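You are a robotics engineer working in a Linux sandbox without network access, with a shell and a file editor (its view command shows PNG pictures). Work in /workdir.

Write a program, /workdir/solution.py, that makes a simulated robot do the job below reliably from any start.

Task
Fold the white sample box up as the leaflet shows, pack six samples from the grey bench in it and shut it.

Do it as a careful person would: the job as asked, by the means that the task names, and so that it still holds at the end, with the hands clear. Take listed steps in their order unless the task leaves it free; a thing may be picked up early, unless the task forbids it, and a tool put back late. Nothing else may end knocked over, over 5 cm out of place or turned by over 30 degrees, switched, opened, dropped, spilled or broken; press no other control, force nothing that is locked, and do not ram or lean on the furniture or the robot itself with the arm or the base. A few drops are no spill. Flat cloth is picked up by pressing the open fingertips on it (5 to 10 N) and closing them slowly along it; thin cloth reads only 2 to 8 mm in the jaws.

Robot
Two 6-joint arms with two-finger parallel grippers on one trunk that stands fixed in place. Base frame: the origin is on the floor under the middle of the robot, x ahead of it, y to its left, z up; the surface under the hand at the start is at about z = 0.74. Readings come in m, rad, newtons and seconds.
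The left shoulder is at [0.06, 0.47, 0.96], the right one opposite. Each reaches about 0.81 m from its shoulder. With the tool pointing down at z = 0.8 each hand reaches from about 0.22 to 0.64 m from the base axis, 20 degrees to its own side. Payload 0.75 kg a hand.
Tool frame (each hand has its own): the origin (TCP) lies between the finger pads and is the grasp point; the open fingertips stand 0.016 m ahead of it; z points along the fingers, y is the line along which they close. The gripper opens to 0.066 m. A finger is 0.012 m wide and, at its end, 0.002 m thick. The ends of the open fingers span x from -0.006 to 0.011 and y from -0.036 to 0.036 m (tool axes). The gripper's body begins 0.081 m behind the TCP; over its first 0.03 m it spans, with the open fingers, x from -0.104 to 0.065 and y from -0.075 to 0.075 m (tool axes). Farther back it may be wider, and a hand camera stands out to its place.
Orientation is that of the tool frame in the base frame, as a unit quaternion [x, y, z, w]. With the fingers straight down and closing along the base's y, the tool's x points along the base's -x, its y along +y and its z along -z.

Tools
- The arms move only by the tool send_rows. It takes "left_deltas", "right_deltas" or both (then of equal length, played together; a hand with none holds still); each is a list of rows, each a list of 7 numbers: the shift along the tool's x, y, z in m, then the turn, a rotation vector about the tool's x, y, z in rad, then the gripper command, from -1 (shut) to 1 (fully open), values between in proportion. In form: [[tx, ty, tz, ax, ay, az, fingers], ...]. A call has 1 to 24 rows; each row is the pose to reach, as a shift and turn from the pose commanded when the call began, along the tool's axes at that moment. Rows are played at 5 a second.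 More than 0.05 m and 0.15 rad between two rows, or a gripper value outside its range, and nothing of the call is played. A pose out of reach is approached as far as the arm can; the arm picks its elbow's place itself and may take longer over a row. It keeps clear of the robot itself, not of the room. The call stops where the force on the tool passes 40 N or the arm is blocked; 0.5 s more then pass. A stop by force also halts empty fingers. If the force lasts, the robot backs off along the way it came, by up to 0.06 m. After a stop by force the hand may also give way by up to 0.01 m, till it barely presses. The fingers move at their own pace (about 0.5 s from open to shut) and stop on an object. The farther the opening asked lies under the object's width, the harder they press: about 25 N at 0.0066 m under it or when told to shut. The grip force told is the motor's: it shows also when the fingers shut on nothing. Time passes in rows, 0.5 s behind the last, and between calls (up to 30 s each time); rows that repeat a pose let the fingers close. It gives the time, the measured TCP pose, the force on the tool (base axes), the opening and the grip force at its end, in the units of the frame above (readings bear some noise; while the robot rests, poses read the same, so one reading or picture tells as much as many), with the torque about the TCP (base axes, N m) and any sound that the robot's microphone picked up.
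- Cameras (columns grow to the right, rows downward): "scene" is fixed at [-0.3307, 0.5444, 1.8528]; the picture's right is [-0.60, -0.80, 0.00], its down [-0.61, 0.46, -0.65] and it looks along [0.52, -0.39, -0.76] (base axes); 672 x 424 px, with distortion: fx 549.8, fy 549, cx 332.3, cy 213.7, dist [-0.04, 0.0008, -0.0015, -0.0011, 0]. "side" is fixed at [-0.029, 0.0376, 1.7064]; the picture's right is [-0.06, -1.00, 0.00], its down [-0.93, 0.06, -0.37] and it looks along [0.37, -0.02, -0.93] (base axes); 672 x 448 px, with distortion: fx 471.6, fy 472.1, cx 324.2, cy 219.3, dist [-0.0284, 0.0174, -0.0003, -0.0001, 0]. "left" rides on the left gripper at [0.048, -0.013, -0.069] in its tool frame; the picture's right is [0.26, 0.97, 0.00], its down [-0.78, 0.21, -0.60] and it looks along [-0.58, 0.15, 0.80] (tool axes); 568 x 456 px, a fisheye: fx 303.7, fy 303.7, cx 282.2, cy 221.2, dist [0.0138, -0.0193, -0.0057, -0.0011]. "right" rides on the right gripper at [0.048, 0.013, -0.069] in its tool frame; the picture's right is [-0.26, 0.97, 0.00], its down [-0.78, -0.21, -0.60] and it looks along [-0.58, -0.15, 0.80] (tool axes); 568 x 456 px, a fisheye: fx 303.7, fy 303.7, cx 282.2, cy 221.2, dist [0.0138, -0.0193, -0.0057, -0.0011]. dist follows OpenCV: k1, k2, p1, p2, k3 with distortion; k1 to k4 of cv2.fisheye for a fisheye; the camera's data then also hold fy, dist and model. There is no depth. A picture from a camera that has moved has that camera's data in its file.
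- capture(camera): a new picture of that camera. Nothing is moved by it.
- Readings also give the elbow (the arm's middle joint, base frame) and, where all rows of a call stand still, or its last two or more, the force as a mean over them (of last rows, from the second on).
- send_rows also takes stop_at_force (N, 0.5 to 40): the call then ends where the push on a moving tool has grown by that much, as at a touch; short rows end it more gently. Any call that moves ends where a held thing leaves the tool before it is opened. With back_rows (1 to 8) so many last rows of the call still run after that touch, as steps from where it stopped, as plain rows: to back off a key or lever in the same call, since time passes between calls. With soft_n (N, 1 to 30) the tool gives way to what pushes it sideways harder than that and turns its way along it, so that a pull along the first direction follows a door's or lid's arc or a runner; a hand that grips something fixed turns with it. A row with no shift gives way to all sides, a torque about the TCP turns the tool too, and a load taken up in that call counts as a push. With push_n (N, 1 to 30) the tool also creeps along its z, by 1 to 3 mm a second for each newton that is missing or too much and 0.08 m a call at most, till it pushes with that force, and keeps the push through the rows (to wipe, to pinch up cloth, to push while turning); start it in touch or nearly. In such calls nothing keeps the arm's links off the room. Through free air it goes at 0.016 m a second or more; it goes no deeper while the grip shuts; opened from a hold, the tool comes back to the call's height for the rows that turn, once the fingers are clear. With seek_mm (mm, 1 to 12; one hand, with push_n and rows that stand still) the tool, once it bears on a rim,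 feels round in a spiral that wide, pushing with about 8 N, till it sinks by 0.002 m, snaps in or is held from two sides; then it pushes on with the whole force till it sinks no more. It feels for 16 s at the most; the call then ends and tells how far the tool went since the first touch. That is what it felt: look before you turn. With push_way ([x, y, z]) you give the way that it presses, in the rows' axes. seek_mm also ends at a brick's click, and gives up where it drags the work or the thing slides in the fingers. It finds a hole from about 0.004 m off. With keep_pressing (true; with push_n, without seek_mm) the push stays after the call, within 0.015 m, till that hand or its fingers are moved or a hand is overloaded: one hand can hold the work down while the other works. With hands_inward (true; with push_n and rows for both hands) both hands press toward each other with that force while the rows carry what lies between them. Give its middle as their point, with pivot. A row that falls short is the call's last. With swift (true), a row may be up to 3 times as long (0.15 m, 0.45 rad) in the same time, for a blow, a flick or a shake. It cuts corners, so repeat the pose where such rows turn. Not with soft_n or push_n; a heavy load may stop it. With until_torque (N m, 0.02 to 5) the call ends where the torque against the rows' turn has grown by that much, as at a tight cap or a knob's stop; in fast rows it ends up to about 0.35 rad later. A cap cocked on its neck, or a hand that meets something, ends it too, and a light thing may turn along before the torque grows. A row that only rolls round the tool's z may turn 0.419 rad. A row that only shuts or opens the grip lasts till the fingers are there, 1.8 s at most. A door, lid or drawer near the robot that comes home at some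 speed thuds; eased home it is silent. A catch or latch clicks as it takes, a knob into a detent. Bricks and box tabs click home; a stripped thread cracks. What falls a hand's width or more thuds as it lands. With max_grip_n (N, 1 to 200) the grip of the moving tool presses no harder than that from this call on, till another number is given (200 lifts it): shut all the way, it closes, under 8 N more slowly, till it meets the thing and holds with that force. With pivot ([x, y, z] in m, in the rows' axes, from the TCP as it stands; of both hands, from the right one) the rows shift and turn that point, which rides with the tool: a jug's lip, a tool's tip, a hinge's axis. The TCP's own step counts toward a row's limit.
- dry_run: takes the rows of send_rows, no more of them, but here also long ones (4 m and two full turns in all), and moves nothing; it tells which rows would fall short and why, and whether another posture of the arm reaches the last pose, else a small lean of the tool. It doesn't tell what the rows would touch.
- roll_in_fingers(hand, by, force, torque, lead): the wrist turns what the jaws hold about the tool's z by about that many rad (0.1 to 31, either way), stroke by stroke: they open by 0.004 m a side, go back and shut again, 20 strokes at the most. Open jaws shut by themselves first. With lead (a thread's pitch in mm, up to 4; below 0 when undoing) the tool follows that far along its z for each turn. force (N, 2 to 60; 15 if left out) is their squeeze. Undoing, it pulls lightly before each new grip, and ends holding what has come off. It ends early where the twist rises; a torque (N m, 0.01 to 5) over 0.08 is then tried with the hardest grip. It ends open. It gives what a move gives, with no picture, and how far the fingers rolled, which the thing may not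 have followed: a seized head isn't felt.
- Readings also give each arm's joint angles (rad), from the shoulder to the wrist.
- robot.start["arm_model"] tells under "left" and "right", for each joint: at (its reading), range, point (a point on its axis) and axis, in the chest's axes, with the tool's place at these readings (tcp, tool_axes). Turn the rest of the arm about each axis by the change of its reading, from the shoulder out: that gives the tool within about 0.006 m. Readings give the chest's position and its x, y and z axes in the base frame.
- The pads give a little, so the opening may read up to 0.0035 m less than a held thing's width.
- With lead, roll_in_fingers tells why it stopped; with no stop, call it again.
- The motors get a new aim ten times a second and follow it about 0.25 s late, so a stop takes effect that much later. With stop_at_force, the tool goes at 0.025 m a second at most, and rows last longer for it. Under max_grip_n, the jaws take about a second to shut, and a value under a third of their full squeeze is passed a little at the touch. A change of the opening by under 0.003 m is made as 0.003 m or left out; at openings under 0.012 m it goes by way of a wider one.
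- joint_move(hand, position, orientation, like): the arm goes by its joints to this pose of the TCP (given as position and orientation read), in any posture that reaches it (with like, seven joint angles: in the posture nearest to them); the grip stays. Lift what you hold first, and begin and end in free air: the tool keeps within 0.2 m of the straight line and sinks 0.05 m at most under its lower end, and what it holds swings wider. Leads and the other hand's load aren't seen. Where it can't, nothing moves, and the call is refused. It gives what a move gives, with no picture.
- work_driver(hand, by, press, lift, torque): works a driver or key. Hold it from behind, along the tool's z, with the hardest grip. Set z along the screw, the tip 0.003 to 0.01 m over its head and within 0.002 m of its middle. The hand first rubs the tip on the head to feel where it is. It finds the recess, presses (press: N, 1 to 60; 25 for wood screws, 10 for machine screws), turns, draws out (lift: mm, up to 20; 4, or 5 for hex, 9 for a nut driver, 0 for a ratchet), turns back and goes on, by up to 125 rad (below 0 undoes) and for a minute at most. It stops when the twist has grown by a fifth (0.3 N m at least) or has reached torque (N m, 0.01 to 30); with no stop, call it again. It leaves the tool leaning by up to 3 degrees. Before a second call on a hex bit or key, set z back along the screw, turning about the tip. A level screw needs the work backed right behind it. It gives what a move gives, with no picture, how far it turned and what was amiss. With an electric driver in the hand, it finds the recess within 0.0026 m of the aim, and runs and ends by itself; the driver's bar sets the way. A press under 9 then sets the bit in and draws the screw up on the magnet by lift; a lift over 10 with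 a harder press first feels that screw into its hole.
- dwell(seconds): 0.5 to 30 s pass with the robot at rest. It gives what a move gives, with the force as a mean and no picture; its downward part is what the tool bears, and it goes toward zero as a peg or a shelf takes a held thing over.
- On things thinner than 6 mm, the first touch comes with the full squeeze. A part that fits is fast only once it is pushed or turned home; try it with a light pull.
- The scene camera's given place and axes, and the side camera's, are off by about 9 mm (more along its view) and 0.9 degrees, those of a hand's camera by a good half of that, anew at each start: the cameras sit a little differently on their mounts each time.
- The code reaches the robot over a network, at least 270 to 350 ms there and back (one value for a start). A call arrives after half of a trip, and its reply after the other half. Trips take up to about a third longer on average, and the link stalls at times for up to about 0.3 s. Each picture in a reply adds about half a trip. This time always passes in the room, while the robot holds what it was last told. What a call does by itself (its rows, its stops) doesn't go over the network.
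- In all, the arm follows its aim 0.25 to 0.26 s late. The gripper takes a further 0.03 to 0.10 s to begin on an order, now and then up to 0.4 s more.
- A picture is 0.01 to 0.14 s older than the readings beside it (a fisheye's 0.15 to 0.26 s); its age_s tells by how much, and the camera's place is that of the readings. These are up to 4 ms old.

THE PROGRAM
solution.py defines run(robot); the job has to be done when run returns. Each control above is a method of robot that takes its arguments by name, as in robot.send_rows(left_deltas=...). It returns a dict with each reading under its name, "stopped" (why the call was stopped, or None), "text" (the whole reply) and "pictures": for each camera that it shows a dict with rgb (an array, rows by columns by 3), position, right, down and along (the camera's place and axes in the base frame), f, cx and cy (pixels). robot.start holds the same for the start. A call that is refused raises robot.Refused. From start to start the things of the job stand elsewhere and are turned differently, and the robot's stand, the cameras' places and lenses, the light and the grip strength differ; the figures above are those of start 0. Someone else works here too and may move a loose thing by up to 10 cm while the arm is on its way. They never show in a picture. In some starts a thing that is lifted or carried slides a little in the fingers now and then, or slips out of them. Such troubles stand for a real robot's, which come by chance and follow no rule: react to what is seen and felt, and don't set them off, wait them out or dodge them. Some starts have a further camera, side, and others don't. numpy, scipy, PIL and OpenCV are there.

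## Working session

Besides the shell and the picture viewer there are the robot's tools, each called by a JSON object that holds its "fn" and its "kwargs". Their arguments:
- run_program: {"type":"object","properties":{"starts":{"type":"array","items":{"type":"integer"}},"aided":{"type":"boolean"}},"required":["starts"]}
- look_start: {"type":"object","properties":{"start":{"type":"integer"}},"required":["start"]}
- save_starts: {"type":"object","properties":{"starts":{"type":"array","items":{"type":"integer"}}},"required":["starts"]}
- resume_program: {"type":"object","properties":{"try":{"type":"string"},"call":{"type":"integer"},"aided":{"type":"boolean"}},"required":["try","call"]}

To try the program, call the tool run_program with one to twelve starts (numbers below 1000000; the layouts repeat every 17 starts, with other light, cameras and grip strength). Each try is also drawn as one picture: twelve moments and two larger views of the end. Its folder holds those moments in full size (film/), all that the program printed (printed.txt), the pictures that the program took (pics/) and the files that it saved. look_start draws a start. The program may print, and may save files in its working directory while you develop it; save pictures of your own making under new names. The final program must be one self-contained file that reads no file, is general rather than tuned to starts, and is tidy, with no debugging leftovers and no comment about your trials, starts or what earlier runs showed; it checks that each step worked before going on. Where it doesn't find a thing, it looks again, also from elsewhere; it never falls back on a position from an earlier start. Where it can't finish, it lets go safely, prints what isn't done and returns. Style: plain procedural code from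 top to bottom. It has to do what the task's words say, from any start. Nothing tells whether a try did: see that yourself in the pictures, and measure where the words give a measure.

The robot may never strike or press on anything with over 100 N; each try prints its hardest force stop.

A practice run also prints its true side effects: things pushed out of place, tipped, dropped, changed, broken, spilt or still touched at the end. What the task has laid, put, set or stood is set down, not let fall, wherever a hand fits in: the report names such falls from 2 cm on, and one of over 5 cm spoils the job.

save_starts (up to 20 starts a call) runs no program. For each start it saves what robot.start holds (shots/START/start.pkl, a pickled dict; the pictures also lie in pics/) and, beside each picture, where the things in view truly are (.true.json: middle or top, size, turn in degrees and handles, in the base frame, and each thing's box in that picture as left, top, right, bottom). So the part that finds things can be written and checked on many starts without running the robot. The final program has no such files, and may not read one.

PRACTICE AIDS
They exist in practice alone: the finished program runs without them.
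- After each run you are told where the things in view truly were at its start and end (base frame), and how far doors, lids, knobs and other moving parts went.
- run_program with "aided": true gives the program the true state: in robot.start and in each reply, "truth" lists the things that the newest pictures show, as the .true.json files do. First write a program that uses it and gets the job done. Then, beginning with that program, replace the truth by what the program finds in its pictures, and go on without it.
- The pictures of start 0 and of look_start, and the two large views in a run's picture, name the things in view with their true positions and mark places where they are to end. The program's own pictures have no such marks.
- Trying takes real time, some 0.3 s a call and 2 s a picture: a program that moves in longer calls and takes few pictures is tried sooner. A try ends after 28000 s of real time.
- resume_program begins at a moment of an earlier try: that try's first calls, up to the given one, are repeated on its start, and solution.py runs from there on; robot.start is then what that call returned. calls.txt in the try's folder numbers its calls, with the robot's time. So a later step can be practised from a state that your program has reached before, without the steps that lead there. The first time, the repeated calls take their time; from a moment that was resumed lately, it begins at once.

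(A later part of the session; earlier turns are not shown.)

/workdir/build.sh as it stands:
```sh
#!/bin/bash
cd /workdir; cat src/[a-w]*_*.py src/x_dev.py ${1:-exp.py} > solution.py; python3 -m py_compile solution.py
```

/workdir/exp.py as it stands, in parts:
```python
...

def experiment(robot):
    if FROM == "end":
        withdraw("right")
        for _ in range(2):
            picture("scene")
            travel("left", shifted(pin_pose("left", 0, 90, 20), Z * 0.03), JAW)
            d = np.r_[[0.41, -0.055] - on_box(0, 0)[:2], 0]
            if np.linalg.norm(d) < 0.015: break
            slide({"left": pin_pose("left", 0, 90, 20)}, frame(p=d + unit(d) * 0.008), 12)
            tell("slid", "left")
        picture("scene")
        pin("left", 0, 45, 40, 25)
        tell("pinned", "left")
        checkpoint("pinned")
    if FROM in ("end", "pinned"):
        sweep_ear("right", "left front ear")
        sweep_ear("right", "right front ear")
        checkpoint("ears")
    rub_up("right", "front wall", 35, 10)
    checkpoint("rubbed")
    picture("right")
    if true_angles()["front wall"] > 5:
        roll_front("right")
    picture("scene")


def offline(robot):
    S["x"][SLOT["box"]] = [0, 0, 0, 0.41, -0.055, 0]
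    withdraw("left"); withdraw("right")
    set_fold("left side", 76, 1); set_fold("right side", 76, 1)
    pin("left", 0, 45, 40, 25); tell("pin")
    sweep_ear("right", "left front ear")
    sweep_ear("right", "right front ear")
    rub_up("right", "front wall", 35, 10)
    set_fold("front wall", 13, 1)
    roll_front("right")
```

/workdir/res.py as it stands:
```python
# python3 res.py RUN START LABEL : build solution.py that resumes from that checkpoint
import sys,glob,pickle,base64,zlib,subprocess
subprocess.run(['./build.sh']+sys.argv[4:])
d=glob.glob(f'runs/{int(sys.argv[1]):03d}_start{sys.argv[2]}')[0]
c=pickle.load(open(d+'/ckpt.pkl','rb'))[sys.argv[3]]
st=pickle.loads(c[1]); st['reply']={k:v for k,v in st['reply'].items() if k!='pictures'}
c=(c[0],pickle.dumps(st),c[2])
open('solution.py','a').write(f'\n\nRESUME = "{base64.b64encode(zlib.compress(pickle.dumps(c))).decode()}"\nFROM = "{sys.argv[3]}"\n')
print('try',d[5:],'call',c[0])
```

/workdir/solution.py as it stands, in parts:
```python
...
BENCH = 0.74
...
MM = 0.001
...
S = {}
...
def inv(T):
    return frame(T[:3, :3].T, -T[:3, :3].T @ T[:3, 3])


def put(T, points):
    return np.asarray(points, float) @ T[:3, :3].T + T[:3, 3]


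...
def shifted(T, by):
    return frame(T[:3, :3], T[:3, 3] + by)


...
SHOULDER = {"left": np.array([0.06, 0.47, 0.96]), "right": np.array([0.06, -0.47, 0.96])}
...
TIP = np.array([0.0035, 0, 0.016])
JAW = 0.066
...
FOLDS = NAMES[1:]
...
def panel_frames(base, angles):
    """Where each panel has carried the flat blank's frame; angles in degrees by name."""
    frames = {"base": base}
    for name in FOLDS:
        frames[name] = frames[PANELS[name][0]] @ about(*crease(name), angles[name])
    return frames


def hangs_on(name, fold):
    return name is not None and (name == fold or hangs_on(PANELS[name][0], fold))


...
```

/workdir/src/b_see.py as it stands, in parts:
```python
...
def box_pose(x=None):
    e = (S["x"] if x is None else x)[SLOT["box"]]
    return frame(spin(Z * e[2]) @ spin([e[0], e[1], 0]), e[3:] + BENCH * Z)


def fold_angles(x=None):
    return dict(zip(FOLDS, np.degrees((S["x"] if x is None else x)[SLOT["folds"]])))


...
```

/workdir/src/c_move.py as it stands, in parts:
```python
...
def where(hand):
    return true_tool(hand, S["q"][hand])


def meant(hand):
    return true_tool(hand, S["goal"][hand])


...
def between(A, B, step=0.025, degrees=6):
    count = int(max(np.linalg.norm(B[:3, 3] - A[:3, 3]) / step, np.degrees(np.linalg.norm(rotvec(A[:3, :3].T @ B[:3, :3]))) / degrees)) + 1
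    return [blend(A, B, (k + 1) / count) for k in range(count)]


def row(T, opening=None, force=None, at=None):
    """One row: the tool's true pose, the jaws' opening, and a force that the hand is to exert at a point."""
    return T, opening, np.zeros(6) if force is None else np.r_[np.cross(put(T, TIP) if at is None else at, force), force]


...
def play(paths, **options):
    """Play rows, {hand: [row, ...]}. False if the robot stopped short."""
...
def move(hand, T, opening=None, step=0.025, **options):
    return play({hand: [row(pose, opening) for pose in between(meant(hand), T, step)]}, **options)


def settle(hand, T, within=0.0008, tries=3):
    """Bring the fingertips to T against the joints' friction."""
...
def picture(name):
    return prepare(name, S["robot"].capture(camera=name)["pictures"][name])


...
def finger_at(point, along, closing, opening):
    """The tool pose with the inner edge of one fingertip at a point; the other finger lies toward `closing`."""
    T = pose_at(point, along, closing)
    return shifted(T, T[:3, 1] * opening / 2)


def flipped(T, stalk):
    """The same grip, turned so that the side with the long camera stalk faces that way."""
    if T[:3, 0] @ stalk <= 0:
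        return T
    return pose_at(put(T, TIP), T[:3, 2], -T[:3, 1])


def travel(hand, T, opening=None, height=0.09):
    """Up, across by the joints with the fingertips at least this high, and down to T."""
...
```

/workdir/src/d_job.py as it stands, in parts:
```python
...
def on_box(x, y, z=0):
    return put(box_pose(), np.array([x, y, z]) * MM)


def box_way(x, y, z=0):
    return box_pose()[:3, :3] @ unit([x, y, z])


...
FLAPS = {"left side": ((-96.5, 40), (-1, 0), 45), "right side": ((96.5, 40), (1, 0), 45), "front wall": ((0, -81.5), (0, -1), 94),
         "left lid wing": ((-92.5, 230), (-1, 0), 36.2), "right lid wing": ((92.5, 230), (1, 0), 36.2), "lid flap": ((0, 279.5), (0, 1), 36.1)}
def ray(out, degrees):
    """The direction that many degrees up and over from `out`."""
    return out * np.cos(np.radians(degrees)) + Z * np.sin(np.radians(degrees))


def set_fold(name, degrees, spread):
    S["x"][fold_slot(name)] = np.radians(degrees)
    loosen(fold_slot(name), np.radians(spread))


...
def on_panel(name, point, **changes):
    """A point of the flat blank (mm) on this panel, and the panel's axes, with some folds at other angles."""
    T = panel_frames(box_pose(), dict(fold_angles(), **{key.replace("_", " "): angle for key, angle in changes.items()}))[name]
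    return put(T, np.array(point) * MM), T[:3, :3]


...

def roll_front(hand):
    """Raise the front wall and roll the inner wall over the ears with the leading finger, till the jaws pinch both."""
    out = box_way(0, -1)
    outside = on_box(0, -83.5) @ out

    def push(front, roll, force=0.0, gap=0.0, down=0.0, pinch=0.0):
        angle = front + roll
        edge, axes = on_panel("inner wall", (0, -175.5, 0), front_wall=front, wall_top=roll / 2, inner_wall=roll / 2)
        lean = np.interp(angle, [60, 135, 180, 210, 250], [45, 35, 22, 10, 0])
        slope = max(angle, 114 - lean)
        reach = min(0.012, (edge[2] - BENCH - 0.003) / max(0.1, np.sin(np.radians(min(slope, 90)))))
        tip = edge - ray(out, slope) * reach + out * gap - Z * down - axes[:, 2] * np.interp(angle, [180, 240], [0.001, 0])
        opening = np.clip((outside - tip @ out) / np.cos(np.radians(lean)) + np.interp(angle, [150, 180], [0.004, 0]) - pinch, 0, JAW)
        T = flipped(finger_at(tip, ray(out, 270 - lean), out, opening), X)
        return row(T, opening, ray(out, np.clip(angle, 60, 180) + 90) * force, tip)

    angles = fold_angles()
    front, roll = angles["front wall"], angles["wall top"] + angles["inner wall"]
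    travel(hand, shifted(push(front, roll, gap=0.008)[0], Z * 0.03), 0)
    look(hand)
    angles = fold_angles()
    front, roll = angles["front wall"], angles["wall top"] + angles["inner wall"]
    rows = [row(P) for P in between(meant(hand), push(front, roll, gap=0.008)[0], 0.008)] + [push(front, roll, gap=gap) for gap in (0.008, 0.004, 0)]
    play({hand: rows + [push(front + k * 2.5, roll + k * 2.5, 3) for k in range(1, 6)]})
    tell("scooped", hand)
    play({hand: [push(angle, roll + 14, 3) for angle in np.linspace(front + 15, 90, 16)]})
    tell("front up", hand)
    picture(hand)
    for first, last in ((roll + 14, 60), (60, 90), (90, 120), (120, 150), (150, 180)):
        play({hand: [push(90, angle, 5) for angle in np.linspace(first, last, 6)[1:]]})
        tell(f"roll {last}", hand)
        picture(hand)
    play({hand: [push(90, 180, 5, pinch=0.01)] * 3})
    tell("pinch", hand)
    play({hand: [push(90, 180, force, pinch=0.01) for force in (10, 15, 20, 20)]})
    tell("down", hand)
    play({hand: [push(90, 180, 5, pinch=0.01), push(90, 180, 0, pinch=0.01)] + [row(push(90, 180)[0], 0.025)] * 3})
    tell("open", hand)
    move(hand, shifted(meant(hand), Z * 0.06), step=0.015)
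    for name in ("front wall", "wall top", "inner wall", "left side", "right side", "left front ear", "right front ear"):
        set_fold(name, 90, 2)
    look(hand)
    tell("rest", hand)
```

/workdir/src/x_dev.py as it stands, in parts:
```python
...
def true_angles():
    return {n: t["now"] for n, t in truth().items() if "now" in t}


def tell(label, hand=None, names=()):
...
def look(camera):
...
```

```bash
cd /workdir
python3 - <<'E'
s=open('src/x_dev.py').read()
s+='''

def tip_on(hand, panel, out):
    """Trailing fingertip's inner corner in the panel's flat frame (true angles)."""
    a = dict(fold_angles(), **{n: v for n, v in true_angles().items() if n in FOLDS})
    T, w = where(hand), S["reply"][hand + "_width"]
    p = max((put(T, TIP + Y * k * w / 2) for k in (-1, 1)), key=lambda p: p @ out)
    return put(inv(panel_frames(box_pose(), a)[panel]), p) * 1000, (p[2] - BENCH) * 1000
'''
open('src/x_dev.py','w').write(s)
s=open('exp.py').read()
a=s.index('def experiment'); b=s.index('def offline')
s=s[:a]+'''def trial(hand, name, panel, lean, press, push, top):
    point, way, depth = FLAPS[name]
    opening = 0.05
    out = box_way(*way)

    def rub(angle, gap=0.0, lift=0.0, force=0.0, down=0.0):
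        tip = on_box(*point, 1.5 + lift + 1.5 * np.sin(np.radians(lean))) + (ray(out, angle) * depth + ray(out, angle - 90) * 1.5 + out * gap) * MM
        T = flipped(finger_at(tip, ray(out, 270 - lean), -out, opening), tip - SHOULDER[hand] + 0.3 * X)
        return row(T, opening, -ray(out, angle) * force + ray(out, angle + 90) * min(angle / 12, 1) * 0.15 / (depth * MM) * (force > 0) - Z * down, tip)

    def say(l):
        p, z = tip_on(hand, panel, out); a = true_angles()
        print(f"  {l}: tip {p[1]:.1f},{p[2]:.1f} z{z:.1f}", *(f"{a[n]:.1f}" for n in FOLDS if hangs_on(panel, n)), np.array(S["reply"][hand + "_force"]))
    print("lean", lean, "press", press, "push", push)
    travel(hand, *rub(0, 4, 30)[:2], height=0.06)
    look(hand)
    hover = rub(0, 3, 5)[0]
    move(hand, hover, step=0.01)
    settle(hand, hover)
    play({hand: [rub(0, 3, 2), rub(0, 3), rub(0, 3, down=4), rub(0, 3, down=4)]}); say("down")
    play({hand: [rub(0, 0, 0, push * k, 3) for k in (0.3, 0.6, 1, 1)]}); say("edge")
    play({hand: [rub(0, 0, 0, push, press * k) for k in (0.5, 1, 1)]}); say("pressed")
    play({hand: [rub(0, 0, 0, push, press * k) for k in (0.5, 0.2, 0)] + [rub(a, force=push) for a in (2, 4, 6)]}); say("6")
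    for first, last in ((6, 12), (12, top)):
        play({hand: [rub(angle, force=push) for angle in np.linspace(first, last, 4)[1:]]}); say(last)
    play({hand: [rub(top, force=push / 2), rub(top / 2, 3), rub(top / 3, 8), rub(top / 3, 10, 20)]})


def experiment(robot):
    for lean, press, push in ((10, 22, 8), (30, 22, 8), (50, 22, 8), (50, 3, 8), (50, 22, 14)):
        trial("right", "front wall", "inner wall", lean, press, push, 18)


'''+s[b:]
open('exp.py','w').write(s)
E
python3 res.py 31 7 ears
```

```text
try 031_start7 call 158
```

{"fn": "resume_program", "kwargs": {"try": "031_start7", "call": 158, "aided": true}}

```text
start 7: the program ran to its end; ended at 494 s after 56 calls; force stops 0; side effects: sample box is still touched; picture: runs/032_start7/film.png
truly, at the start (base frame, m): white sample box middle [0.389, 0.145, 0.741], turned 8.0 degrees; sample middle [0.488, -0.149, 0.749], turned -88.0 degrees; white sample box inside top [0.389, 0.146, 0.743], turned 8.0 degrees; sample middle [0.519, -0.224, 0.749], turned -82.0 degrees; sample middle [0.422, -0.239, 0.749], turned -78.0 degrees; sample middle [0.321, -0.248, 0.749], turned -67.0 degrees; sample middle [0.405, -0.112, 0.749], turned -96.0 degrees; sample middle [0.318, -0.102, 0.749], turned -119.0 degrees; white sample box front wall middle [0.403, 0.041, 0.741], turned to -0.0 degrees (shut 90.0, open 0.0); white sample box left front ear middle [0.285, 0.023, 0.741], turned to -0.0 degrees (shut 90.0, open 0.0); white sample box wall top middle [0.406, 0.016, 0.741], turned to -0.0 degrees (shut 90.0, open 0.0); white sample box inner wall middle [0.41, -0.01, 0.741], turned to 0.0 degrees (shut 90.0, open 0.0); white sample box left side middle [0.271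, 0.129, 0.741], turned to 0.0 degrees (shut 90.0, open 0.0); white sample box right front ear middle [0.521, 0.054, 0.741], turned to -0.0 degrees (shut 90.0, open 0.0); white sample box back wall middle [0.375, 0.248, 0.741], turned to -0.0 degrees (shut 90.0, open 0.0); white sample box right side middle [0.507, 0.16, 0.741], turned to 0.0 degrees (shut 90.0, open 0.0)
truly, at the end (base frame, m): white sample box middle [0.414, -0.054, 0.741], turned -5.0 degrees; sample middle [0.591, -0.37, 0.749], turned -179.0 degrees; white sample box inside top [0.415, -0.052, 0.743], turned -5.0 degrees; sample middle [0.511, -0.37, 0.749], turned 179.0 degrees; sample middle [0.43, -0.371, 0.749], turned -177.0 degrees; sample middle [0.349, -0.372, 0.749], turned -178.0 degrees; sample middle [0.59, -0.294, 0.749], turned 179.0 degrees; sample middle [0.509, -0.294, 0.749], turned -179.0 degrees; white sample box back wall middle [0.423, 0.05, 0.742], turned to 0.0 degrees (shut 90.0, open 0.0); white sample box inner wall middle [0.401, -0.208, 0.75], turned to 1.1 degrees (shut 90.0, open 0.0); white sample box wall top middle [0.403, -0.183, 0.747], turned to 1.1 degrees (shut 90.0, open 0.0); white sample box front wall middle [0.406, -0.158, 0.744], turned to 6.2 degrees (shut 90.0, open 0.0); white sample box left side middle [0.313, -0.045, 0.764], turned to 77.8 degrees (shut 90.0, open 0.0); white sample box right side middle [0.518, -0.063, 0.763], turned to 71.8 degrees (shut 90.0, open 0.0); white sample box right back ear middle [0.528, 0.04, 0.762], turned to -5.3 degrees (shut 90.0, open 0.0); white sample box left back ear middle [0.312, 0.057, 0.761], turned to -24.7 degrees (shut 90.0, open 0.0)
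truly, parts that move: white sample box front wall turns from 90 (shut) to 0 (open) degrees: -0 at the start, -0 to 21 on the way, 6.2 at the end; white sample box left front ear turns from 90 (shut) to 0 (open) degrees: -0 at the start, -24.9 to 160.5 on the way, 84.2 at the end; white sample box wall top turns from 90 (shut) to 0 (open) degrees: -0 at the start, -0 to 8.2 on the way, 1.1 at the end; white sample box inner wall turns from 90 (shut) to 0 (open) degrees: 0 at the start, 0 to 7.2 on the way, 1.1 at the end; white sample box left side turns from 90 (shut) to 0 (open) degrees: 0 at the start, 0 to 80.2 on the way, 77.8 at the end; white sample box right front ear turns from 90 (shut) to 0 (open) degrees: -0 at the start, -5.3 to 153.2 on the way, 79.7 at the end; white sample box back wall turns from 90 (shut) to 0 (open) degrees: -0 at the start, -0 to -0 on the way, 0 at the end; white sample box right side turns from 90 (shut) to 0 (open) degrees: 0 at the start, 0 to 82.1 on the way, 71.8 at the end
lean 10 press 22 push 8
  down: tip -178.7,-0.1 z-0.1 0.0 0.0 -0.0 [2.3 0.9 9.6]
  edge: tip -174.6,0.2 z0.4 0.1 0.0 -0.0 [ -3.9 -10.2  -0.2]
  pressed: tip -174.6,-0.2 z-0.2 -0.0 0.0 -0.0 [ 2.4 -6.5 25.1]
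  6: tip -173.9,0.3 z8.5 3.4 2.0 1.5 [ 3.4 -5.9 -6.8]
  12: tip -174.2,0.8 z18.6 6.7 4.9 4.2 [-0.4 -9.  -6. ]
  18: tip -173.9,1.2 z29.0 10.3 8.2 7.2 [-2.3 -7.4 -4.6]
lean 30 press 22 push 8
  down: tip -179.1,-0.3 z0.2 0.2 -0.0 0.2 [-0.3 -2.5 10.5]
  edge: tip -174.0,1.2 z1.5 0.1 -0.0 0.2 [-4.8 -9.6  2.9]
  pressed: tip -174.2,0.1 z0.1 0.0 -0.0 0.0 [-1.4 -4.6 21.1]
  6: tip -173.9,1.0 z9.8 3.3 2.5 2.1 [ 1.3 -8.  -5.7]
  12: tip -159.2,23.3 z24.4 0.1 0.8 1.0 [-0.1 -0.1 -3.5]
  18: tip -158.9,31.2 z32.2 0.1 0.8 1.0 [-1.1 -0.9 -5.3]
lean 50 press 22 push 8
  down: tip -178.1,-0.4 z1.2 0.1 0.8 1.0 [-1.1 -0.4  8.3]
  edge: tip -174.9,0.6 z1.9 0.0 0.8 0.9 [-5.3 -7.9  1.3]
  pressed: tip -174.9,0.1 z1.0 -0.0 0.5 0.7 [-1.8 -5.9 24.5]
  6: tip -162.6,13.6 z15.9 0.5 1.3 1.4 [ 2.2  0.3 -6.2]
  12: tip -162.2,23.1 z25.3 0.5 1.3 1.4 [ 3.7  0.1 -6.5]
  18: tip -161.2,30.1 z32.2 0.5 1.3 1.4 [ 2.9  0.2 -6.1]
lean 50 press 3 push 8
  down: tip -179.5,-1.9 z1.2 0.5 1.3 1.4 [-0.5 -2.8  7.9]
  edge: tip -165.1,-5.4 z4.2 4.9 2.2 1.7 [-5.1 -2.   1.4]
  pressed: tip -163.2,-5.3 z5.6 5.7 2.6 2.1 [ 1.9 -0.5 -0.9]
  6: tip -163.0,-3.3 z15.0 9.6 4.4 3.5 [ 5.4  1.4 -7.9]
  12: tip -164.4,-2.2 z24.0 13.4 6.3 5.2 [ 7.1  0.8 -9. ]
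  18: tip -165.6,-1.1 z30.8 16.4 7.3 6.1 [ 6.2  0.1 -9.1]
lean 50 press 22 push 14
  down: tip -178.9,-3.2 z1.3 2.0 0.6 0.8 [-3.2 -0.7  8.9]
  edge: tip -155.5,-6.4 z8.2 9.1 3.3 2.6 [-2.5 -3.1 -2.2]
  pressed: tip -158.0,-8.4 z1.2 5.4 2.4 2.3 [ 0.1  0.4 18.8]
  6: tip -153.3,-3.5 z17.4 13.4 5.3 4.4 [ 6.1  1.  -9.3]
  12: tip -155.9,-1.5 z25.8 17.2 6.3 5.3 [ 6.7  1.6 -9.6]
  18: tip -158.8,-0.7 z32.8 21.0 6.6 5.3 [ 6.5  0.4 -8.9]
ckpt end 214
```

```bash
cd /workdir; python3 - <<'E'
s=open('exp.py').read()
s=s.replace("def trial(hand, name, panel, lean, press, push, top):","def trial(hand, name, panel, lean, press, push, top, follow):").replace("opening = 0.05\n","opening = 0.064\n")
s=s.replace("ray(out, 270 - lean)","ray(out, 270 - lean + follow * angle)")
s=s.replace('''; say("down")''','').replace('''; say("edge")''','').replace('''; say("6")
    for first, last in ((6, 12), (12, top)):
        play({hand: [rub(angle, force=push) for angle in np.linspace(first, last, 4)[1:]]}); say(last)''','''; say(top)''').replace("for a in (2, 4, 6)]","for a in np.linspace(0, top, 8)[1:]]")
s=s.replace('''    for lean, press, push in ((10, 22, 8), (30, 22, 8), (50, 22, 8), (50, 3, 8), (50, 22, 14)):
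        trial("right", "front wall", "inner wall", lean, press, push, 18)''','''    for lean, press, push, follow in ((5, 22, 5, 0), (5, 22, 5, 1), (5, 22, 8, 1), (5, 22, 8, 0), (5, 8, 5, 1.4), (5, 22, 3.5, 1)):
        trial("right", "front wall", "inner wall", lean, press, push, 17, follow)
    trial("right", "front wall", "inner wall", 5, 22, 5, 35, 1)''').replace('print("lean", lean, "press", press, "push", push)','print("lean", lean, "press", press, "push", push, "follow", follow)')
open('exp.py','w').write(s)
E
python3 res.py 31 7 ears
```

```text
try 031_start7 call 158
```

{"fn": "resume_program", "kwargs": {"try": "031_start7", "call": 158, "aided": true}}

```text
start 7: the program ran to its end; ended at 524 s after 73 calls; force stops 0; side effects: sample box is still touched; picture: runs/033_start7/film.png
truly, at the start (base frame, m): white sample box middle [0.389, 0.145, 0.741], turned 8.0 degrees; sample middle [0.488, -0.149, 0.749], turned -88.0 degrees; white sample box inside top [0.389, 0.146, 0.743], turned 8.0 degrees; sample middle [0.519, -0.224, 0.749], turned -82.0 degrees; sample middle [0.422, -0.239, 0.749], turned -78.0 degrees; sample middle [0.321, -0.248, 0.749], turned -67.0 degrees; sample middle [0.405, -0.112, 0.749], turned -96.0 degrees; sample middle [0.318, -0.102, 0.749], turned -119.0 degrees; white sample box front wall middle [0.403, 0.041, 0.741], turned to -0.0 degrees (shut 90.0, open 0.0); white sample box left front ear middle [0.285, 0.023, 0.741], turned to -0.0 degrees (shut 90.0, open 0.0); white sample box wall top middle [0.406, 0.016, 0.741], turned to -0.0 degrees (shut 90.0, open 0.0); white sample box inner wall middle [0.41, -0.01, 0.741], turned to 0.0 degrees (shut 90.0, open 0.0); white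 sample box left side middle [0.271, 0.129, 0.741], turned to 0.0 degrees (shut 90.0, open 0.0); white sample box right front ear middle [0.521, 0.054, 0.741], turned to -0.0 degrees (shut 90.0, open 0.0); white sample box back wall middle [0.375, 0.248, 0.741], turned to -0.0 degrees (shut 90.0, open 0.0); white sample box right side middle [0.507, 0.16, 0.741], turned to 0.0 degrees (shut 90.0, open 0.0)
truly, at the end (base frame, m): white sample box middle [0.414, -0.053, 0.741], turned -5.0 degrees; sample middle [0.591, -0.37, 0.749], turned -179.0 degrees; white sample box inside top [0.415, -0.052, 0.743], turned -5.0 degrees; sample middle [0.511, -0.37, 0.749], turned 179.0 degrees; sample middle [0.43, -0.371, 0.749], turned -177.0 degrees; sample middle [0.349, -0.372, 0.749], turned -178.0 degrees; sample middle [0.59, -0.294, 0.749], turned 179.0 degrees; sample middle [0.509, -0.294, 0.749], turned -179.0 degrees; white sample box inner wall middle [0.402, -0.208, 0.75], turned to 0.2 degrees (shut 90.0, open 0.0); white sample box wall top middle [0.404, -0.183, 0.747], turned to -0.1 degrees (shut 90.0, open 0.0); white sample box back wall middle [0.423, 0.051, 0.742], turned to 0.0 degrees (shut 90.0, open 0.0); white sample box front wall middle [0.406, -0.157, 0.744], turned to 6.6 degrees (shut 90.0, open 0.0); white sample box right front ear middle [0.484, -0.143, 0.772], turned to 79.7 degrees (shut 90.0, open 0.0); white sample box left front ear middle [0.334, -0.128, 0.77], turned to 84.2 degrees (shut 90.0, open 0.0); white sample box left side middle [0.313, -0.045, 0.764], turned to 77.8 degrees (shut 90.0, open 0.0); white sample box right side middle [0.518, -0.062, 0.763], turned to 71.8 degrees (shut 90.0, open 0.0)
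truly, parts that move: white sample box front wall turns from 90 (shut) to 0 (open) degrees: -0 at the start, -0 to 25.3 on the way, 6.6 at the end; white sample box left front ear turns from 90 (shut) to 0 (open) degrees: -0 at the start, -0 to 84.2 on the way, 84.2 at the end; white sample box wall top turns from 90 (shut) to 0 (open) degrees: -0 at the start, -0.1 to 10.6 on the way, -0.1 at the end; white sample box inner wall turns from 90 (shut) to 0 (open) degrees: 0 at the start, 0 to 9.2 on the way, 0.2 at the end; white sample box left side turns from 90 (shut) to 0 (open) degrees: 0 at the start, 0 to 77.8 on the way, 77.8 at the end; white sample box right front ear turns from 90 (shut) to 0 (open) degrees: -0 at the start, -0 to 79.8 on the way, 79.7 at the end; white sample box back wall turns from 90 (shut) to 0 (open) degrees: -0 at the start, -0 to -0 on the way, 0 at the end; white sample box right side turns from 90 (shut) to 0 (open) degrees: 0 at the start, 0 to 71.8 on the way, 71.8 at the end
lean 5 press 22 push 5 follow 0
  pressed: tip -174.9,-0.8 z-0.8 -0.0 0.0 -0.0 [ 2.6 -3.4 24.4]
  17: tip -174.7,0.7 z26.3 10.2 6.5 5.5 [-1.7 -5.5 -6. ]
lean 5 press 22 push 5 follow 1
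  pressed: tip -175.1,-0.7 z-0.5 -0.0 0.0 0.2 [ 2.9 -2.4 24.3]
  17: tip -174.9,-0.0 z27.1 10.5 7.1 6.1 [ -8.2 -12.9   2.9]
lean 5 press 22 push 8 follow 1
  pressed: tip -174.7,-1.2 z-0.7 -0.0 0.3 0.4 [ -2.6 -10.1  25.9]
  17: tip -174.3,-0.3 z26.7 9.6 8.2 7.2 [ -8.4 -15.4   2.9]
lean 5 press 22 push 8 follow 0
  pressed: tip -174.4,-1.2 z-0.6 -0.0 0.3 0.4 [-1.2 -9.2 23.8]
  17: tip -174.2,-0.1 z26.4 9.7 7.7 6.8 [-0.1 -8.1 -4.9]
lean 5 press 8 push 5 follow 1.4
  pressed: tip -174.5,-0.9 z-0.5 -0.0 0.2 0.3 [ 4.2 -2.2 12.2]
  17: tip -174.5,-0.5 z27.4 10.2 8.1 7.0 [ -7.9 -12.6   2.9]
lean 5 press 22 push 3.5 follow 1
  pressed: tip -174.8,-0.9 z-0.9 -0.0 0.0 0.1 [ 0.5 -4.  21.8]
  17: tip -169.0,26.6 z27.0 -0.0 0.2 0.5 [-6.  -8.2  3.1]
lean 5 press 22 push 5 follow 1
  pressed: tip -175.5,-0.9 z-0.5 -0.0 0.2 0.3 [ 1.1 -4.  23.6]
  35: tip -175.3,-0.1 z53.3 25.3 10.6 9.2 [ -6.9 -13.2   3.1]
ckpt end 231
```

```bash
cd /workdir
cp exp.py exp_trial.py; python3 - <<'E'
s=open('exp.py').read()
a=s.index('def experiment'); b=s.index('def offline')
s=s[:a]+'''def experiment(robot):
    picture("right")
    roll_front("right")
    picture("scene")


'''+s[b:]
open('exp.py','w').write(s)
E
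python3 res.py 33 7 end
```

```text
try 033_start7 call 231
```

{"fn": "resume_program", "kwargs": {"try": "033_start7", "call": 231, "aided": true}}

```text
start 7: the program crashed; ended at 531 s after 4 calls; force stops 1, the hardest at 40 N; side effects: sample box is still touched; timber teak is still touched; picture: runs/034_start7/film.png
truly, at the start (base frame, m): white sample box middle [0.389, 0.145, 0.741], turned 8.0 degrees; sample middle [0.488, -0.149, 0.749], turned -88.0 degrees; white sample box inside top [0.389, 0.146, 0.743], turned 8.0 degrees; sample middle [0.519, -0.224, 0.749], turned -82.0 degrees; sample middle [0.422, -0.239, 0.749], turned -78.0 degrees; sample middle [0.321, -0.248, 0.749], turned -67.0 degrees; sample middle [0.405, -0.112, 0.749], turned -96.0 degrees; sample middle [0.318, -0.102, 0.749], turned -119.0 degrees; white sample box front wall middle [0.403, 0.041, 0.741], turned to -0.0 degrees (shut 90.0, open 0.0); white sample box left front ear middle [0.285, 0.023, 0.741], turned to -0.0 degrees (shut 90.0, open 0.0); white sample box wall top middle [0.406, 0.016, 0.741], turned to -0.0 degrees (shut 90.0, open 0.0); white sample box inner wall middle [0.41, -0.01, 0.741], turned to 0.0 degrees (shut 90.0, open 0.0); white sample box left side middle [0.271, 0.129, 0.741], turned to 0.0 degrees (shut 90.0, open 0.0); white sample box right front ear middle [0.521, 0.054, 0.741], turned to -0.0 degrees (shut 90.0, open 0.0); white sample box back wall middle [0.375, 0.248, 0.741], turned to -0.0 degrees (shut 90.0, open 0.0); white sample box right side middle [0.507, 0.16, 0.741], turned to 0.0 degrees (shut 90.0, open 0.0)
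truly, at the end (base frame, m): white sample box middle [0.414, -0.053, 0.741], turned -5.0 degrees; sample middle [0.591, -0.37, 0.749], turned -179.0 degrees; white sample box inside top [0.415, -0.052, 0.743], turned -5.0 degrees; sample middle [0.511, -0.37, 0.749], turned 179.0 degrees; sample middle [0.43, -0.371, 0.749], turned -177.0 degrees; sample middle [0.349, -0.372, 0.749], turned -178.0 degrees; sample middle [0.59, -0.294, 0.749], turned 179.0 degrees; sample middle [0.509, -0.294, 0.749], turned -179.0 degrees; white sample box inner wall middle [0.402, -0.208, 0.75], turned to 0.2 degrees (shut 90.0, open 0.0); white sample box back wall middle [0.423, 0.051, 0.742], turned to 0.0 degrees (shut 90.0, open 0.0); white sample box wall top middle [0.404, -0.183, 0.747], turned to -0.1 degrees (shut 90.0, open 0.0); white sample box front wall middle [0.406, -0.157, 0.744], turned to 6.6 degrees (shut 90.0, open 0.0); white sample box left side middle [0.313, -0.045, 0.764], turned to 77.8 degrees (shut 90.0, open 0.0); white sample box right side middle [0.518, -0.062, 0.763], turned to 71.8 degrees (shut 90.0, open 0.0); white sample box right back ear middle [0.528, 0.041, 0.762], turned to -5.3 degrees (shut 90.0, open 0.0); white sample box left back ear middle [0.312, 0.057, 0.761], turned to -24.7 degrees (shut 90.0, open 0.0)
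truly, parts that move: white sample box front wall turns from 90 (shut) to 0 (open) degrees: -0 at the start, -0 to 25.3 on the way, 6.6 at the end; white sample box left front ear turns from 90 (shut) to 0 (open) degrees: -0 at the start, -0 to 84.2 on the way, 84.2 at the end; white sample box wall top turns from 90 (shut) to 0 (open) degrees: -0 at the start, -0.1 to 10.6 on the way, -0.1 at the end; white sample box inner wall turns from 90 (shut) to 0 (open) degrees: 0 at the start, 0 to 9.2 on the way, 0.2 at the end; white sample box left side turns from 90 (shut) to 0 (open) degrees: 0 at the start, 0 to 77.8 on the way, 77.8 at the end; white sample box right front ear turns from 90 (shut) to 0 (open) degrees: -0 at the start, -0 to 79.8 on the way, 79.7 at the end; white sample box back wall turns from 90 (shut) to 0 (open) degrees: -0 at the start, -0 to -0 on the way, 0 at the end; white sample box right side turns from 90 (shut) to 0 (open) degrees: 0 at the start, 0 to 71.8 on the way, 71.8 at the end
   ## stopped in row 6 (right hand): the force on the tool passed its limit at 40 N (the readings are from after the stop); the commanded pose is now the measured one
531s STOP: box 414,-53,-5 ls=78 fw=7 lfe?=84 lbe=-25 rs=72 rbe=-5 rfe?=80 |l -0,47,5 lag -0.6,4.9,-0.8 w60.3 g0 F-3,3,2 |r -2,-180,8 lag -2.1,-16.7,-20.2 w0.0 g0 F1,-0,3
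ckpt end 235
Traceback (most recent call last):
  File "solution.py", line 1232, in run
    experiment(robot)
    ~~~~~~~~~~^^^^^^^
  File "solution.py", line 1290, in experiment
    roll_front("right")
    ~~~~~~~~~~^^^^^^^^^
  File "solution.py", line 1078, in roll_front
    play({hand: rows + [push(front + k * 2.5, roll + k * 2.5, 3) for k in range(1, 6)]})
    ~~~~^^^^^^^^^^^^^^^^^^^^^^^^^^^^^^^^^^^^^^^^^^^^^^^^^^^^^^^^^^^^^^^^^^^^^^^^^^^^^^^^
  File "solution.py", line 613, in play
    reply = note(S["robot"].send_rows(**rows, **options))
  File "solution.py", line 1143, in note
    raise RuntimeError("stop")
RuntimeError: stop
```

```bash
cd /workdir; python3 - <<'E'
s=open('src/d_job.py').read()
s=s.replace("[60, 135, 180, 210, 250], [45, 35, 22, 10, 0]","[60, 135, 180, 210, 250], [32, 32, 22, 10, 0]")
s=s.replace("[push(front + k * 2.5, roll + k * 2.5, 3) for k in range(1, 6)]","[push(front, roll, 4)] + [push(front + k * 2.5, roll + k * 2.5, 5) for k in range(1, 6)]")
s=s.replace("[push(angle, roll + 14, 3) for angle","[push(angle, roll + 18, 4) for angle").replace("((roll + 14, 60)","((roll + 18, 60)")
open('src/d_job.py','w').write(s)
E
python3 res.py 33 7 end
```

```text
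try 033_start7 call 231
```

{"fn": "resume_program", "kwargs": {"try": "033_start7", "call": 231, "aided": true}}

```text
start 7: the program crashed; ended at 547 s after 15 calls; force stops 1, the hardest at 40 N; side effects: sample box is still touched; sample box inner is still touched; picture: runs/035_start7/film.png
truly, at the start (base frame, m): white sample box middle [0.389, 0.145, 0.741], turned 8.0 degrees; sample middle [0.488, -0.149, 0.749], turned -88.0 degrees; white sample box inside top [0.389, 0.146, 0.743], turned 8.0 degrees; sample middle [0.519, -0.224, 0.749], turned -82.0 degrees; sample middle [0.422, -0.239, 0.749], turned -78.0 degrees; sample middle [0.321, -0.248, 0.749], turned -67.0 degrees; sample middle [0.405, -0.112, 0.749], turned -96.0 degrees; sample middle [0.318, -0.102, 0.749], turned -119.0 degrees; white sample box front wall middle [0.403, 0.041, 0.741], turned to -0.0 degrees (shut 90.0, open 0.0); white sample box left front ear middle [0.285, 0.023, 0.741], turned to -0.0 degrees (shut 90.0, open 0.0); white sample box wall top middle [0.406, 0.016, 0.741], turned to -0.0 degrees (shut 90.0, open 0.0); white sample box inner wall middle [0.41, -0.01, 0.741], turned to 0.0 degrees (shut 90.0, open 0.0); white sample box left side middle [0.271, 0.129, 0.741], turned to 0.0 degrees (shut 90.0, open 0.0); white sample box right front ear middle [0.521, 0.054, 0.741], turned to -0.0 degrees (shut 90.0, open 0.0); white sample box back wall middle [0.375, 0.248, 0.741], turned to -0.0 degrees (shut 90.0, open 0.0); white sample box right side middle [0.507, 0.16, 0.741], turned to 0.0 degrees (shut 90.0, open 0.0)
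truly, at the end (base frame, m): white sample box middle [0.415, -0.053, 0.741], turned -5.0 degrees; sample middle [0.591, -0.37, 0.749], turned -179.0 degrees; white sample box inside top [0.415, -0.051, 0.743], turned -5.0 degrees; sample middle [0.511, -0.37, 0.749], turned 179.0 degrees; sample middle [0.43, -0.371, 0.749], turned -177.0 degrees; sample middle [0.349, -0.372, 0.749], turned -178.0 degrees; sample middle [0.59, -0.294, 0.749], turned 179.0 degrees; sample middle [0.509, -0.294, 0.749], turned -179.0 degrees; white sample box inner wall middle [0.411, -0.103, 0.791], turned to 20.1 degrees (shut 90.0, open 0.0); white sample box wall top middle [0.408, -0.128, 0.788], turned to 60.4 degrees (shut 90.0, open 0.0); white sample box front wall middle [0.408, -0.133, 0.764], turned to 93.9 degrees (shut 90.0, open 0.0); white sample box back wall middle [0.423, 0.051, 0.741], turned to 0.0 degrees (shut 90.0, open 0.0); white sample box right front ear middle [0.485, -0.122, 0.768], turned to 122.5 degrees (shut 90.0, open 0.0); white sample box left front ear middle [0.334, -0.109, 0.768], turned to 122.4 degrees (shut 90.0, open 0.0); white sample box right side middle [0.514, -0.061, 0.764], turned to 81.0 degrees (shut 90.0, open 0.0); white sample box left side middle [0.315, -0.045, 0.764], turned to 81.0 degrees (shut 90.0, open 0.0)
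truly, parts that move: white sample box front wall turns from 90 (shut) to 0 (open) degrees: -0 at the start, -0 to 95.8 on the way, 93.9 at the end; white sample box left front ear turns from 90 (shut) to 0 (open) degrees: -0 at the start, -0 to 125.1 on the way, 122.4 at the end; white sample box wall top turns from 90 (shut) to 0 (open) degrees: -0 at the start, -0.1 to 60.4 on the way, 60.4 at the end; white sample box inner wall turns from 90 (shut) to 0 (open) degrees: 0 at the start, 0 to 22.5 on the way, 20.1 at the end; white sample box left side turns from 90 (shut) to 0 (open) degrees: 0 at the start, 0 to 81 on the way, 81 at the end; white sample box right front ear turns from 90 (shut) to 0 (open) degrees: -0 at the start, -0 to 123.3 on the way, 122.5 at the end; white sample box back wall turns from 90 (shut) to 0 (open) degrees: -0 at the start, -0 to -0 on the way, 0 at the end; white sample box right side turns from 90 (shut) to 0 (open) degrees: 0 at the start, 0 to 81 on the way, 81 at the end
532s scooped: box 414,-53,-5 ls=78 fw=18 lfe?=84 lbe?=-25 wt=6 iw=5 rs=72 rbe=-5 rfe=80 |r -0,-167,29 lag -0.1,-1.6,2.2 w0.0 g24 F-4,-9,-1
536s front up: box 414,-53,-5 ls=78 fw=92 lfe=96 lbe?=-25 wt=8 iw=7 rs=72 rbe?=-5 rfe=94 |r -1,-79,79 lag -1.2,1.3,0.9 w15.6 g0 F-5,-7,3
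539s roll 60: box 414,-53,-5 ls=78 fw=96 lfe=125 lbe?=-25 wt=28 iw=13 rs=72 rbe?=-5 rfe=109 |r -0,-70,62 lag -0.1,0.4,1.7 w38.4 g1 F-5,-7,6
541s roll 90: box 414,-53,-5 ls=78 fw=95 lfe=122 lbe?=-25 wt=56 iw=13 rs=77 rbe?=-5 rfe=120 |r 0,-64,49 lag 0.1,1.2,3.0 w41.9 g2 F-5,-5,7
543s roll 120: box 414,-53,-5 ls=79 fw=95 lfe=120 lbe?=-25 wt=57 iw=18 rs=79 rbe?=-5 rfe=122 |r 1,-61,51 lag 0.6,5.0,17.3 w35.2 g0 F-12,-14,24
546s roll 150: box 415,-53,-5 ls=80 fw=95 lfe=122 lbe?=-25 wt=57 iw=22 rs=80 rbe?=-5 rfe=123 |r 1,-57,51 lag 0.8,13.7,30.8 w25.8 g0 F-15,-14,33
   ## stopped in row 2 (right hand): the force on the tool passed its limit at 40 N (the readings are from after the stop); the commanded pose is now the measured one
547s STOP: box 415,-53,-5 ls=81 fw=94 lfe=122 lbe?=-25 wt=60 iw=20 rs=81 rbe?=-5 rfe=122 |l 0,47,6 lag -0.4,5.3,-0.7 w60.5 g0 F-4,3,2 |r 1,-56,52 lag 0.7,22.7,46.0 w25.8 g0 F4,5,4
ckpt end 246
Traceback (most recent call last):
  File "solution.py", line 1232, in run
    experiment(robot)
    ~~~~~~~~~~^^^^^^^
  File "solution.py", line 1290, in experiment
    roll_front("right")
    ~~~~~~~~~~^^^^^^^^^
  File "solution.py", line 1084, in roll_front
    play({hand: [push(90, angle, 5) for angle in np.linspace(first, last, 6)[1:]]})
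    ~~~~^^^^^^^^^^^^^^^^^^^^^^^^^^^^^^^^^^^^^^^^^^^^^^^^^^^^^^^^^^^^^^^^^^^^^^^^^^^
  File "solution.py", line 613, in play
    reply = note(S["robot"].send_rows(**rows, **options))
  File "solution.py", line 1143, in note
    raise RuntimeError("stop")
RuntimeError: stop
```

```bash
cd /workdir
python3 - <<'E'
s=open('src/d_job.py').read()
a=s.index('def roll_front')
s=s[:a]+'''def roll_front(hand):
    """Raise the front wall and roll the inner wall over the ears with the leading finger, till the jaws pinch both."""
    out = box_way(0, -1)
    outside = on_box(0, -83.5) @ out

    def push(front, roll, force=0.0, gap=0.0, pinch=0.0):
        angle, top = front + roll, np.clip(roll - 13, roll / 2, 90)
        edge, axes = on_panel("inner wall", (0, -175.5, 0), front_wall=front, wall_top=top, inner_wall=roll - top)
        lean = np.interp(angle, [30, 90], [32, 0])
        slope = max(angle, 114 - lean)
        reach = min(0.01, (edge[2] - BENCH - 0.003) / max(0.1, np.sin(np.radians(min(slope, 90)))))
        tip = edge - ray(out, slope) * reach + out * gap - axes[:, 2] * np.interp(angle, [180, 240], [0.001, 0])
        opening = np.clip(outside - tip @ out + np.interp(angle, [150, 180, 210], [0.015, 0.006, 0]) - pinch, 0, JAW) * (angle > 130)
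        T = flipped(finger_at(tip, ray(out, 270 - lean), out, opening), X)
        return row(T, opening, ray(out, 180 + front - np.interp(angle, [30, 90], [30, 0])) * force, tip)

    def along(*stops):
        return [push(*stop, 4) for a, b in zip(stops, stops[1:]) for stop in np.linspace(a, b, int(np.ptp([sum(a), sum(b)]) / 6) + 2)[1:]]

    angles = fold_angles()
    front, roll = angles["front wall"], angles["wall top"] + angles["inner wall"]
    travel(hand, shifted(push(front, roll, gap=0.008)[0], Z * 0.03), 0)
    look(hand)
    angles = fold_angles()
    front, roll = angles["front wall"], angles["wall top"] + angles["inner wall"]
    rows = [row(P) for P in between(meant(hand), push(front, roll, gap=0.008)[0], 0.008)] + [push(front, roll, gap=gap) for gap in (0.008, 0.004, 0)]
    play({hand: rows + [push(front, roll, 4)] + along((front, roll), (35, 22))})
    tell("scooped", hand)
    stops = (35, 22), (40, 60), (50, 85), (70, 85), (87, 85), (89, 110), (90, 135), (90, 160), (90, 180)
    for pair in zip(stops, stops[1:]):
        play({hand: along(*pair)})
        tell(f"at {pair[1]}", hand)
        picture(hand)
    play({hand: [push(90, 180, 5, pinch=0.01)] * 3})
    tell("pinch", hand)
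    play({hand: [push(90, 180, force, pinch=0.01) for force in (10, 15, 20, 20)]})
    tell("down", hand)
    play({hand: [push(90, 180, 5, pinch=0.01), push(90, 180, 0, pinch=0.01)] + [row(push(90, 180)[0], 0.025)] * 3})
    tell("open", hand)
    move(hand, shifted(meant(hand), Z * 0.06), step=0.015)
    for name in ("front wall", "wall top", "inner wall", "left side", "right side", "left front ear", "right front ear"):
        set_fold(name, 90, 2)
    look(hand)
    tell("rest", hand)
'''
open('src/d_job.py','w').write(s)
E
sed -i 's/pin("left", 0, 20, 40, 25)/pin("left", 0, 45, 40, 25)/' exp.py; python3 off.py | tail -14; python3 res.py 33 7 end
```

```text
  54 rest         slack 0.69r2 pitch 0.70r miss -0r bench 93r room 134r hands 107 box 85r
  61 scooped      slack 0.66r2 pitch 0.63r miss -0r bench 49r room 137r hands 132 box 62r
  63 at (40, 60)  slack 0.66r2 pitch 0.75r miss -0r bench 126r room 151r hands 69 box 94r
  65 at (50, 85)  slack 0.61r2 pitch 1.02r miss -0r bench 141r room 160r hands 43 box 89r
  67 at (70, 85)  slack 0.58r2 pitch 1.05r miss -0r bench 139r room 158r hands 33 box 87r
  68 at (87, 85)  slack 0.54r2 pitch 1.06r miss -0r bench 131r room 154r hands 22 box 79r
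  70 at (89, 110) slack 0.50r2 pitch 1.03r miss -0r bench 113r room 144r hands 19 box 62r
  72 at (90, 135) slack 0.48r2 pitch 1.00r miss -0r bench 100r room 137r hands 18 box 48r
  74 at (90, 160) slack 0.47r2 pitch 0.96r miss -0r bench 87r room 130r hands 23 box 35r
  76 at (90, 180) slack 0.47r2 pitch 0.93r miss -0r bench 81r room 126r hands 36 box 30r
  77 pinch        slack 0.46r2 pitch 0.94r miss -0r bench 81r room 126r hands 38 box 30r
  79 down         slack 0.43r2 pitch 0.94r miss -0r bench 81r room 126r hands 38 box 30r
  81 open         slack 0.46r2 pitch 0.93r miss -0r bench 81r room 126r hands 38 box 30r
  83 rest         slack 0.50r2 pitch 0.96r miss -0r bench 93r room 133r hands 31 box 41r
try 033_start7 call 231
```

{"fn": "resume_program", "kwargs": {"try": "033_start7", "call": 231, "aided": true}}

```text
start 7: the program crashed; ended at 549 s after 17 calls; force stops 1, the hardest at 48 N; side effects: sample box is still touched; sample box roll is still touched; sample box inner is still touched; picture: runs/036_start7/film.png
truly, at the start (base frame, m): white sample box middle [0.389, 0.145, 0.741], turned 8.0 degrees; sample middle [0.488, -0.149, 0.749], turned -88.0 degrees; white sample box inside top [0.389, 0.146, 0.743], turned 8.0 degrees; sample middle [0.519, -0.224, 0.749], turned -82.0 degrees; sample middle [0.422, -0.239, 0.749], turned -78.0 degrees; sample middle [0.321, -0.248, 0.749], turned -67.0 degrees; sample middle [0.405, -0.112, 0.749], turned -96.0 degrees; sample middle [0.318, -0.102, 0.749], turned -119.0 degrees; white sample box front wall middle [0.403, 0.041, 0.741], turned to -0.0 degrees (shut 90.0, open 0.0); white sample box left front ear middle [0.285, 0.023, 0.741], turned to -0.0 degrees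 (shut 90.0, open 0.0); white sample box wall top middle [0.406, 0.016, 0.741], turned to -0.0 degrees (shut 90.0, open 0.0); white sample box inner wall middle [0.41, -0.01, 0.741], turned to 0.0 degrees (shut 90.0, open 0.0); white sample box left side middle [0.271, 0.129, 0.741], turned to 0.0 degrees (shut 90.0, open 0.0); white sample box right front ear middle [0.521, 0.054, 0.741], turned to -0.0 degrees (shut 90.0, open 0.0); white sample box back wall middle [0.375, 0.248, 0.741], turned to -0.0 degrees (shut 90.0, open 0.0); white sample box right side middle [0.507, 0.16, 0.741], turned to 0.0 degrees (shut 90.0, open 0.0)
truly, at the end (base frame, m): white sample box middle [0.415, -0.053, 0.741], turned -5.0 degrees; sample middle [0.591, -0.37, 0.749], turned -179.0 degrees; white sample box inside top [0.415, -0.051, 0.743], turned -5.0 degrees; sample middle [0.511, -0.37, 0.749], turned 179.0 degrees; sample middle [0.43, -0.371, 0.749], turned -177.0 degrees; sample middle [0.349, -0.372, 0.749], turned -178.0 degrees; sample middle [0.59, -0.294, 0.749], turned 179.0 degrees; sample middle [0.509, -0.294, 0.749], turned -179.0 degrees; white sample box wall top middle [0.408, -0.13, 0.787], turned to 82.8 degrees (shut 90.0, open 0.0); white sample box inner wall middle [0.41, -0.104, 0.786], turned to 7.6 degrees (shut 90.0, open 0.0); white sample box front wall middle [0.408, -0.134, 0.764], turned to 91.4 degrees (shut 90.0, open 0.0); white sample box back wall middle [0.423, 0.051, 0.742], turned to 0.0 degrees (shut 90.0, open 0.0); white sample box right front ear middle [0.484, -0.119, 0.764], turned to 128.2 degrees (shut 90.0, open 0.0); white sample box left front ear middle [0.339, -0.116, 0.764], turned to 109.6 degrees (shut 90.0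, open 0.0); white sample box right side middle [0.511, -0.061, 0.764], turned to 89.0 degrees (shut 90.0, open 0.0); white sample box left side middle [0.318, -0.045, 0.764], turned to 89.1 degrees (shut 90.0, open 0.0)
truly, parts that move: white sample box front wall turns from 90 (shut) to 0 (open) degrees: -0 at the start, -0 to 91.9 on the way, 91.4 at the end; white sample box left front ear turns from 90 (shut) to 0 (open) degrees: -0 at the start, -0 to 126.3 on the way, 109.6 at the end; white sample box wall top turns from 90 (shut) to 0 (open) degrees: -0 at the start, -0.1 to 82.8 on the way, 82.8 at the end; white sample box inner wall turns from 90 (shut) to 0 (open) degrees: 0 at the start, 0 to 14.2 on the way, 7.6 at the end; white sample box left side turns from 90 (shut) to 0 (open) degrees: 0 at the start, 0 to 89.5 on the way, 89.1 at the end; white sample box right front ear turns from 90 (shut) to 0 (open) degrees: -0 at the start, -0 to 139 on the way, 128.2 at the end; white sample box back wall turns from 90 (shut) to 0 (open) degrees: -0 at the start, -0 to -0 on the way, 0 at the end; white sample box right side turns from 90 (shut) to 0 (open) degrees: 0 at the start, 0 to 90.2 on the way, 89 at the end
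533s scooped: box 414,-53,-5 ls=78 fw=31 lfe=84 lbe?=-25 wt=13 iw=11 rs=72 rbe?=-5 rfe=80 |r -1,-152,55 lag -0.6,-2.4,-0.9 w0.0 g24 F-4,-7,-2
535s at (40, 60): box 414,-53,-5 ls=78 fw=34 lfe=84 lbe?=-25 wt=52 iw=14 rs=72 rbe?=-5 rfe=80 |r -0,-116,69 lag -0.1,-0.1,-0.7 w0.0 g24 F-6,-10,2
538s at (50, 85): box 414,-53,-5 ls=78 fw=46 lfe=84 lbe?=-25 wt=75 iw=12 rs=72 rbe?=-5 rfe=80 |r 0,-93,67 lag 0.0,-1.2,0.4 w12.6 g0 F-1,-4,3
540s at (70, 85): box 414,-53,-5 ls=78 fw=64 lfe=88 lbe?=-25 wt=79 iw=11 rs=72 rbe?=-5 rfe=96 |r -0,-82,63 lag -0.1,-1.5,-1.3 w33.4 g0 F-6,-10,3
542s at (87, 85): box 414,-53,-5 ls=81 fw=81 lfe=110 lbe?=-25 wt=79 iw=9 rs=77 rbe?=-5 rfe=120 |r 0,-70,56 lag 0.3,-1.3,0.1 w45.8 g0 F-6,-8,5
544s at (89, 110): box 414,-53,-5 ls=88 fw=92 lfe=126 lbe?=-25 wt=80 iw=10 rs=89 rbe?=-5 rfe=139 |r 0,-59,46 lag 0.3,5.8,8.2 w42.8 g0 F-6,-5,13
546s at (90, 135): box 414,-53,-5 ls=90 fw=92 lfe=126 lbe?=-25 wt=81 iw=10 rs=90 rbe?=-5 rfe=139 |r 1,-61,45 lag 0.9,6.5,20.3 w36.1 g11 F-1,-0,30
   ## stopped in row 5 (right hand): the force on the tool passed its limit at 48 N (the readings are from after the stop); the commanded pose is now the measured one
549s STOP: box 415,-53,-5 ls=89 fw=92 lfe=113 lbe?=-25 wt=83 iw=8 rs=89 rbe?=-5 rfe=128 |l 0,47,6 lag -0.5,5.2,-0.6 w60.5 g0 F-2,1,1 |r 2,-62,47 lag 1.8,9.5,34.7 w32.7 g3 F-1,-2,3
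ckpt end 248
Traceback (most recent call last):
  File "solution.py", line 1233, in run
    experiment(robot)
    ~~~~~~~~~~^^^^^^^
  File "solution.py", line 1291, in experiment
    roll_front("right")
    ~~~~~~~~~~^^^^^^^^^
  File "solution.py", line 1085, in roll_front
    play({hand: along(*pair)})
    ~~~~^^^^^^^^^^^^^^^^^^^^^^
  File "solution.py", line 613, in play
    reply = note(S["robot"].send_rows(**rows, **options))
  File "solution.py", line 1144, in note
    raise RuntimeError("stop")
RuntimeError: stop
```

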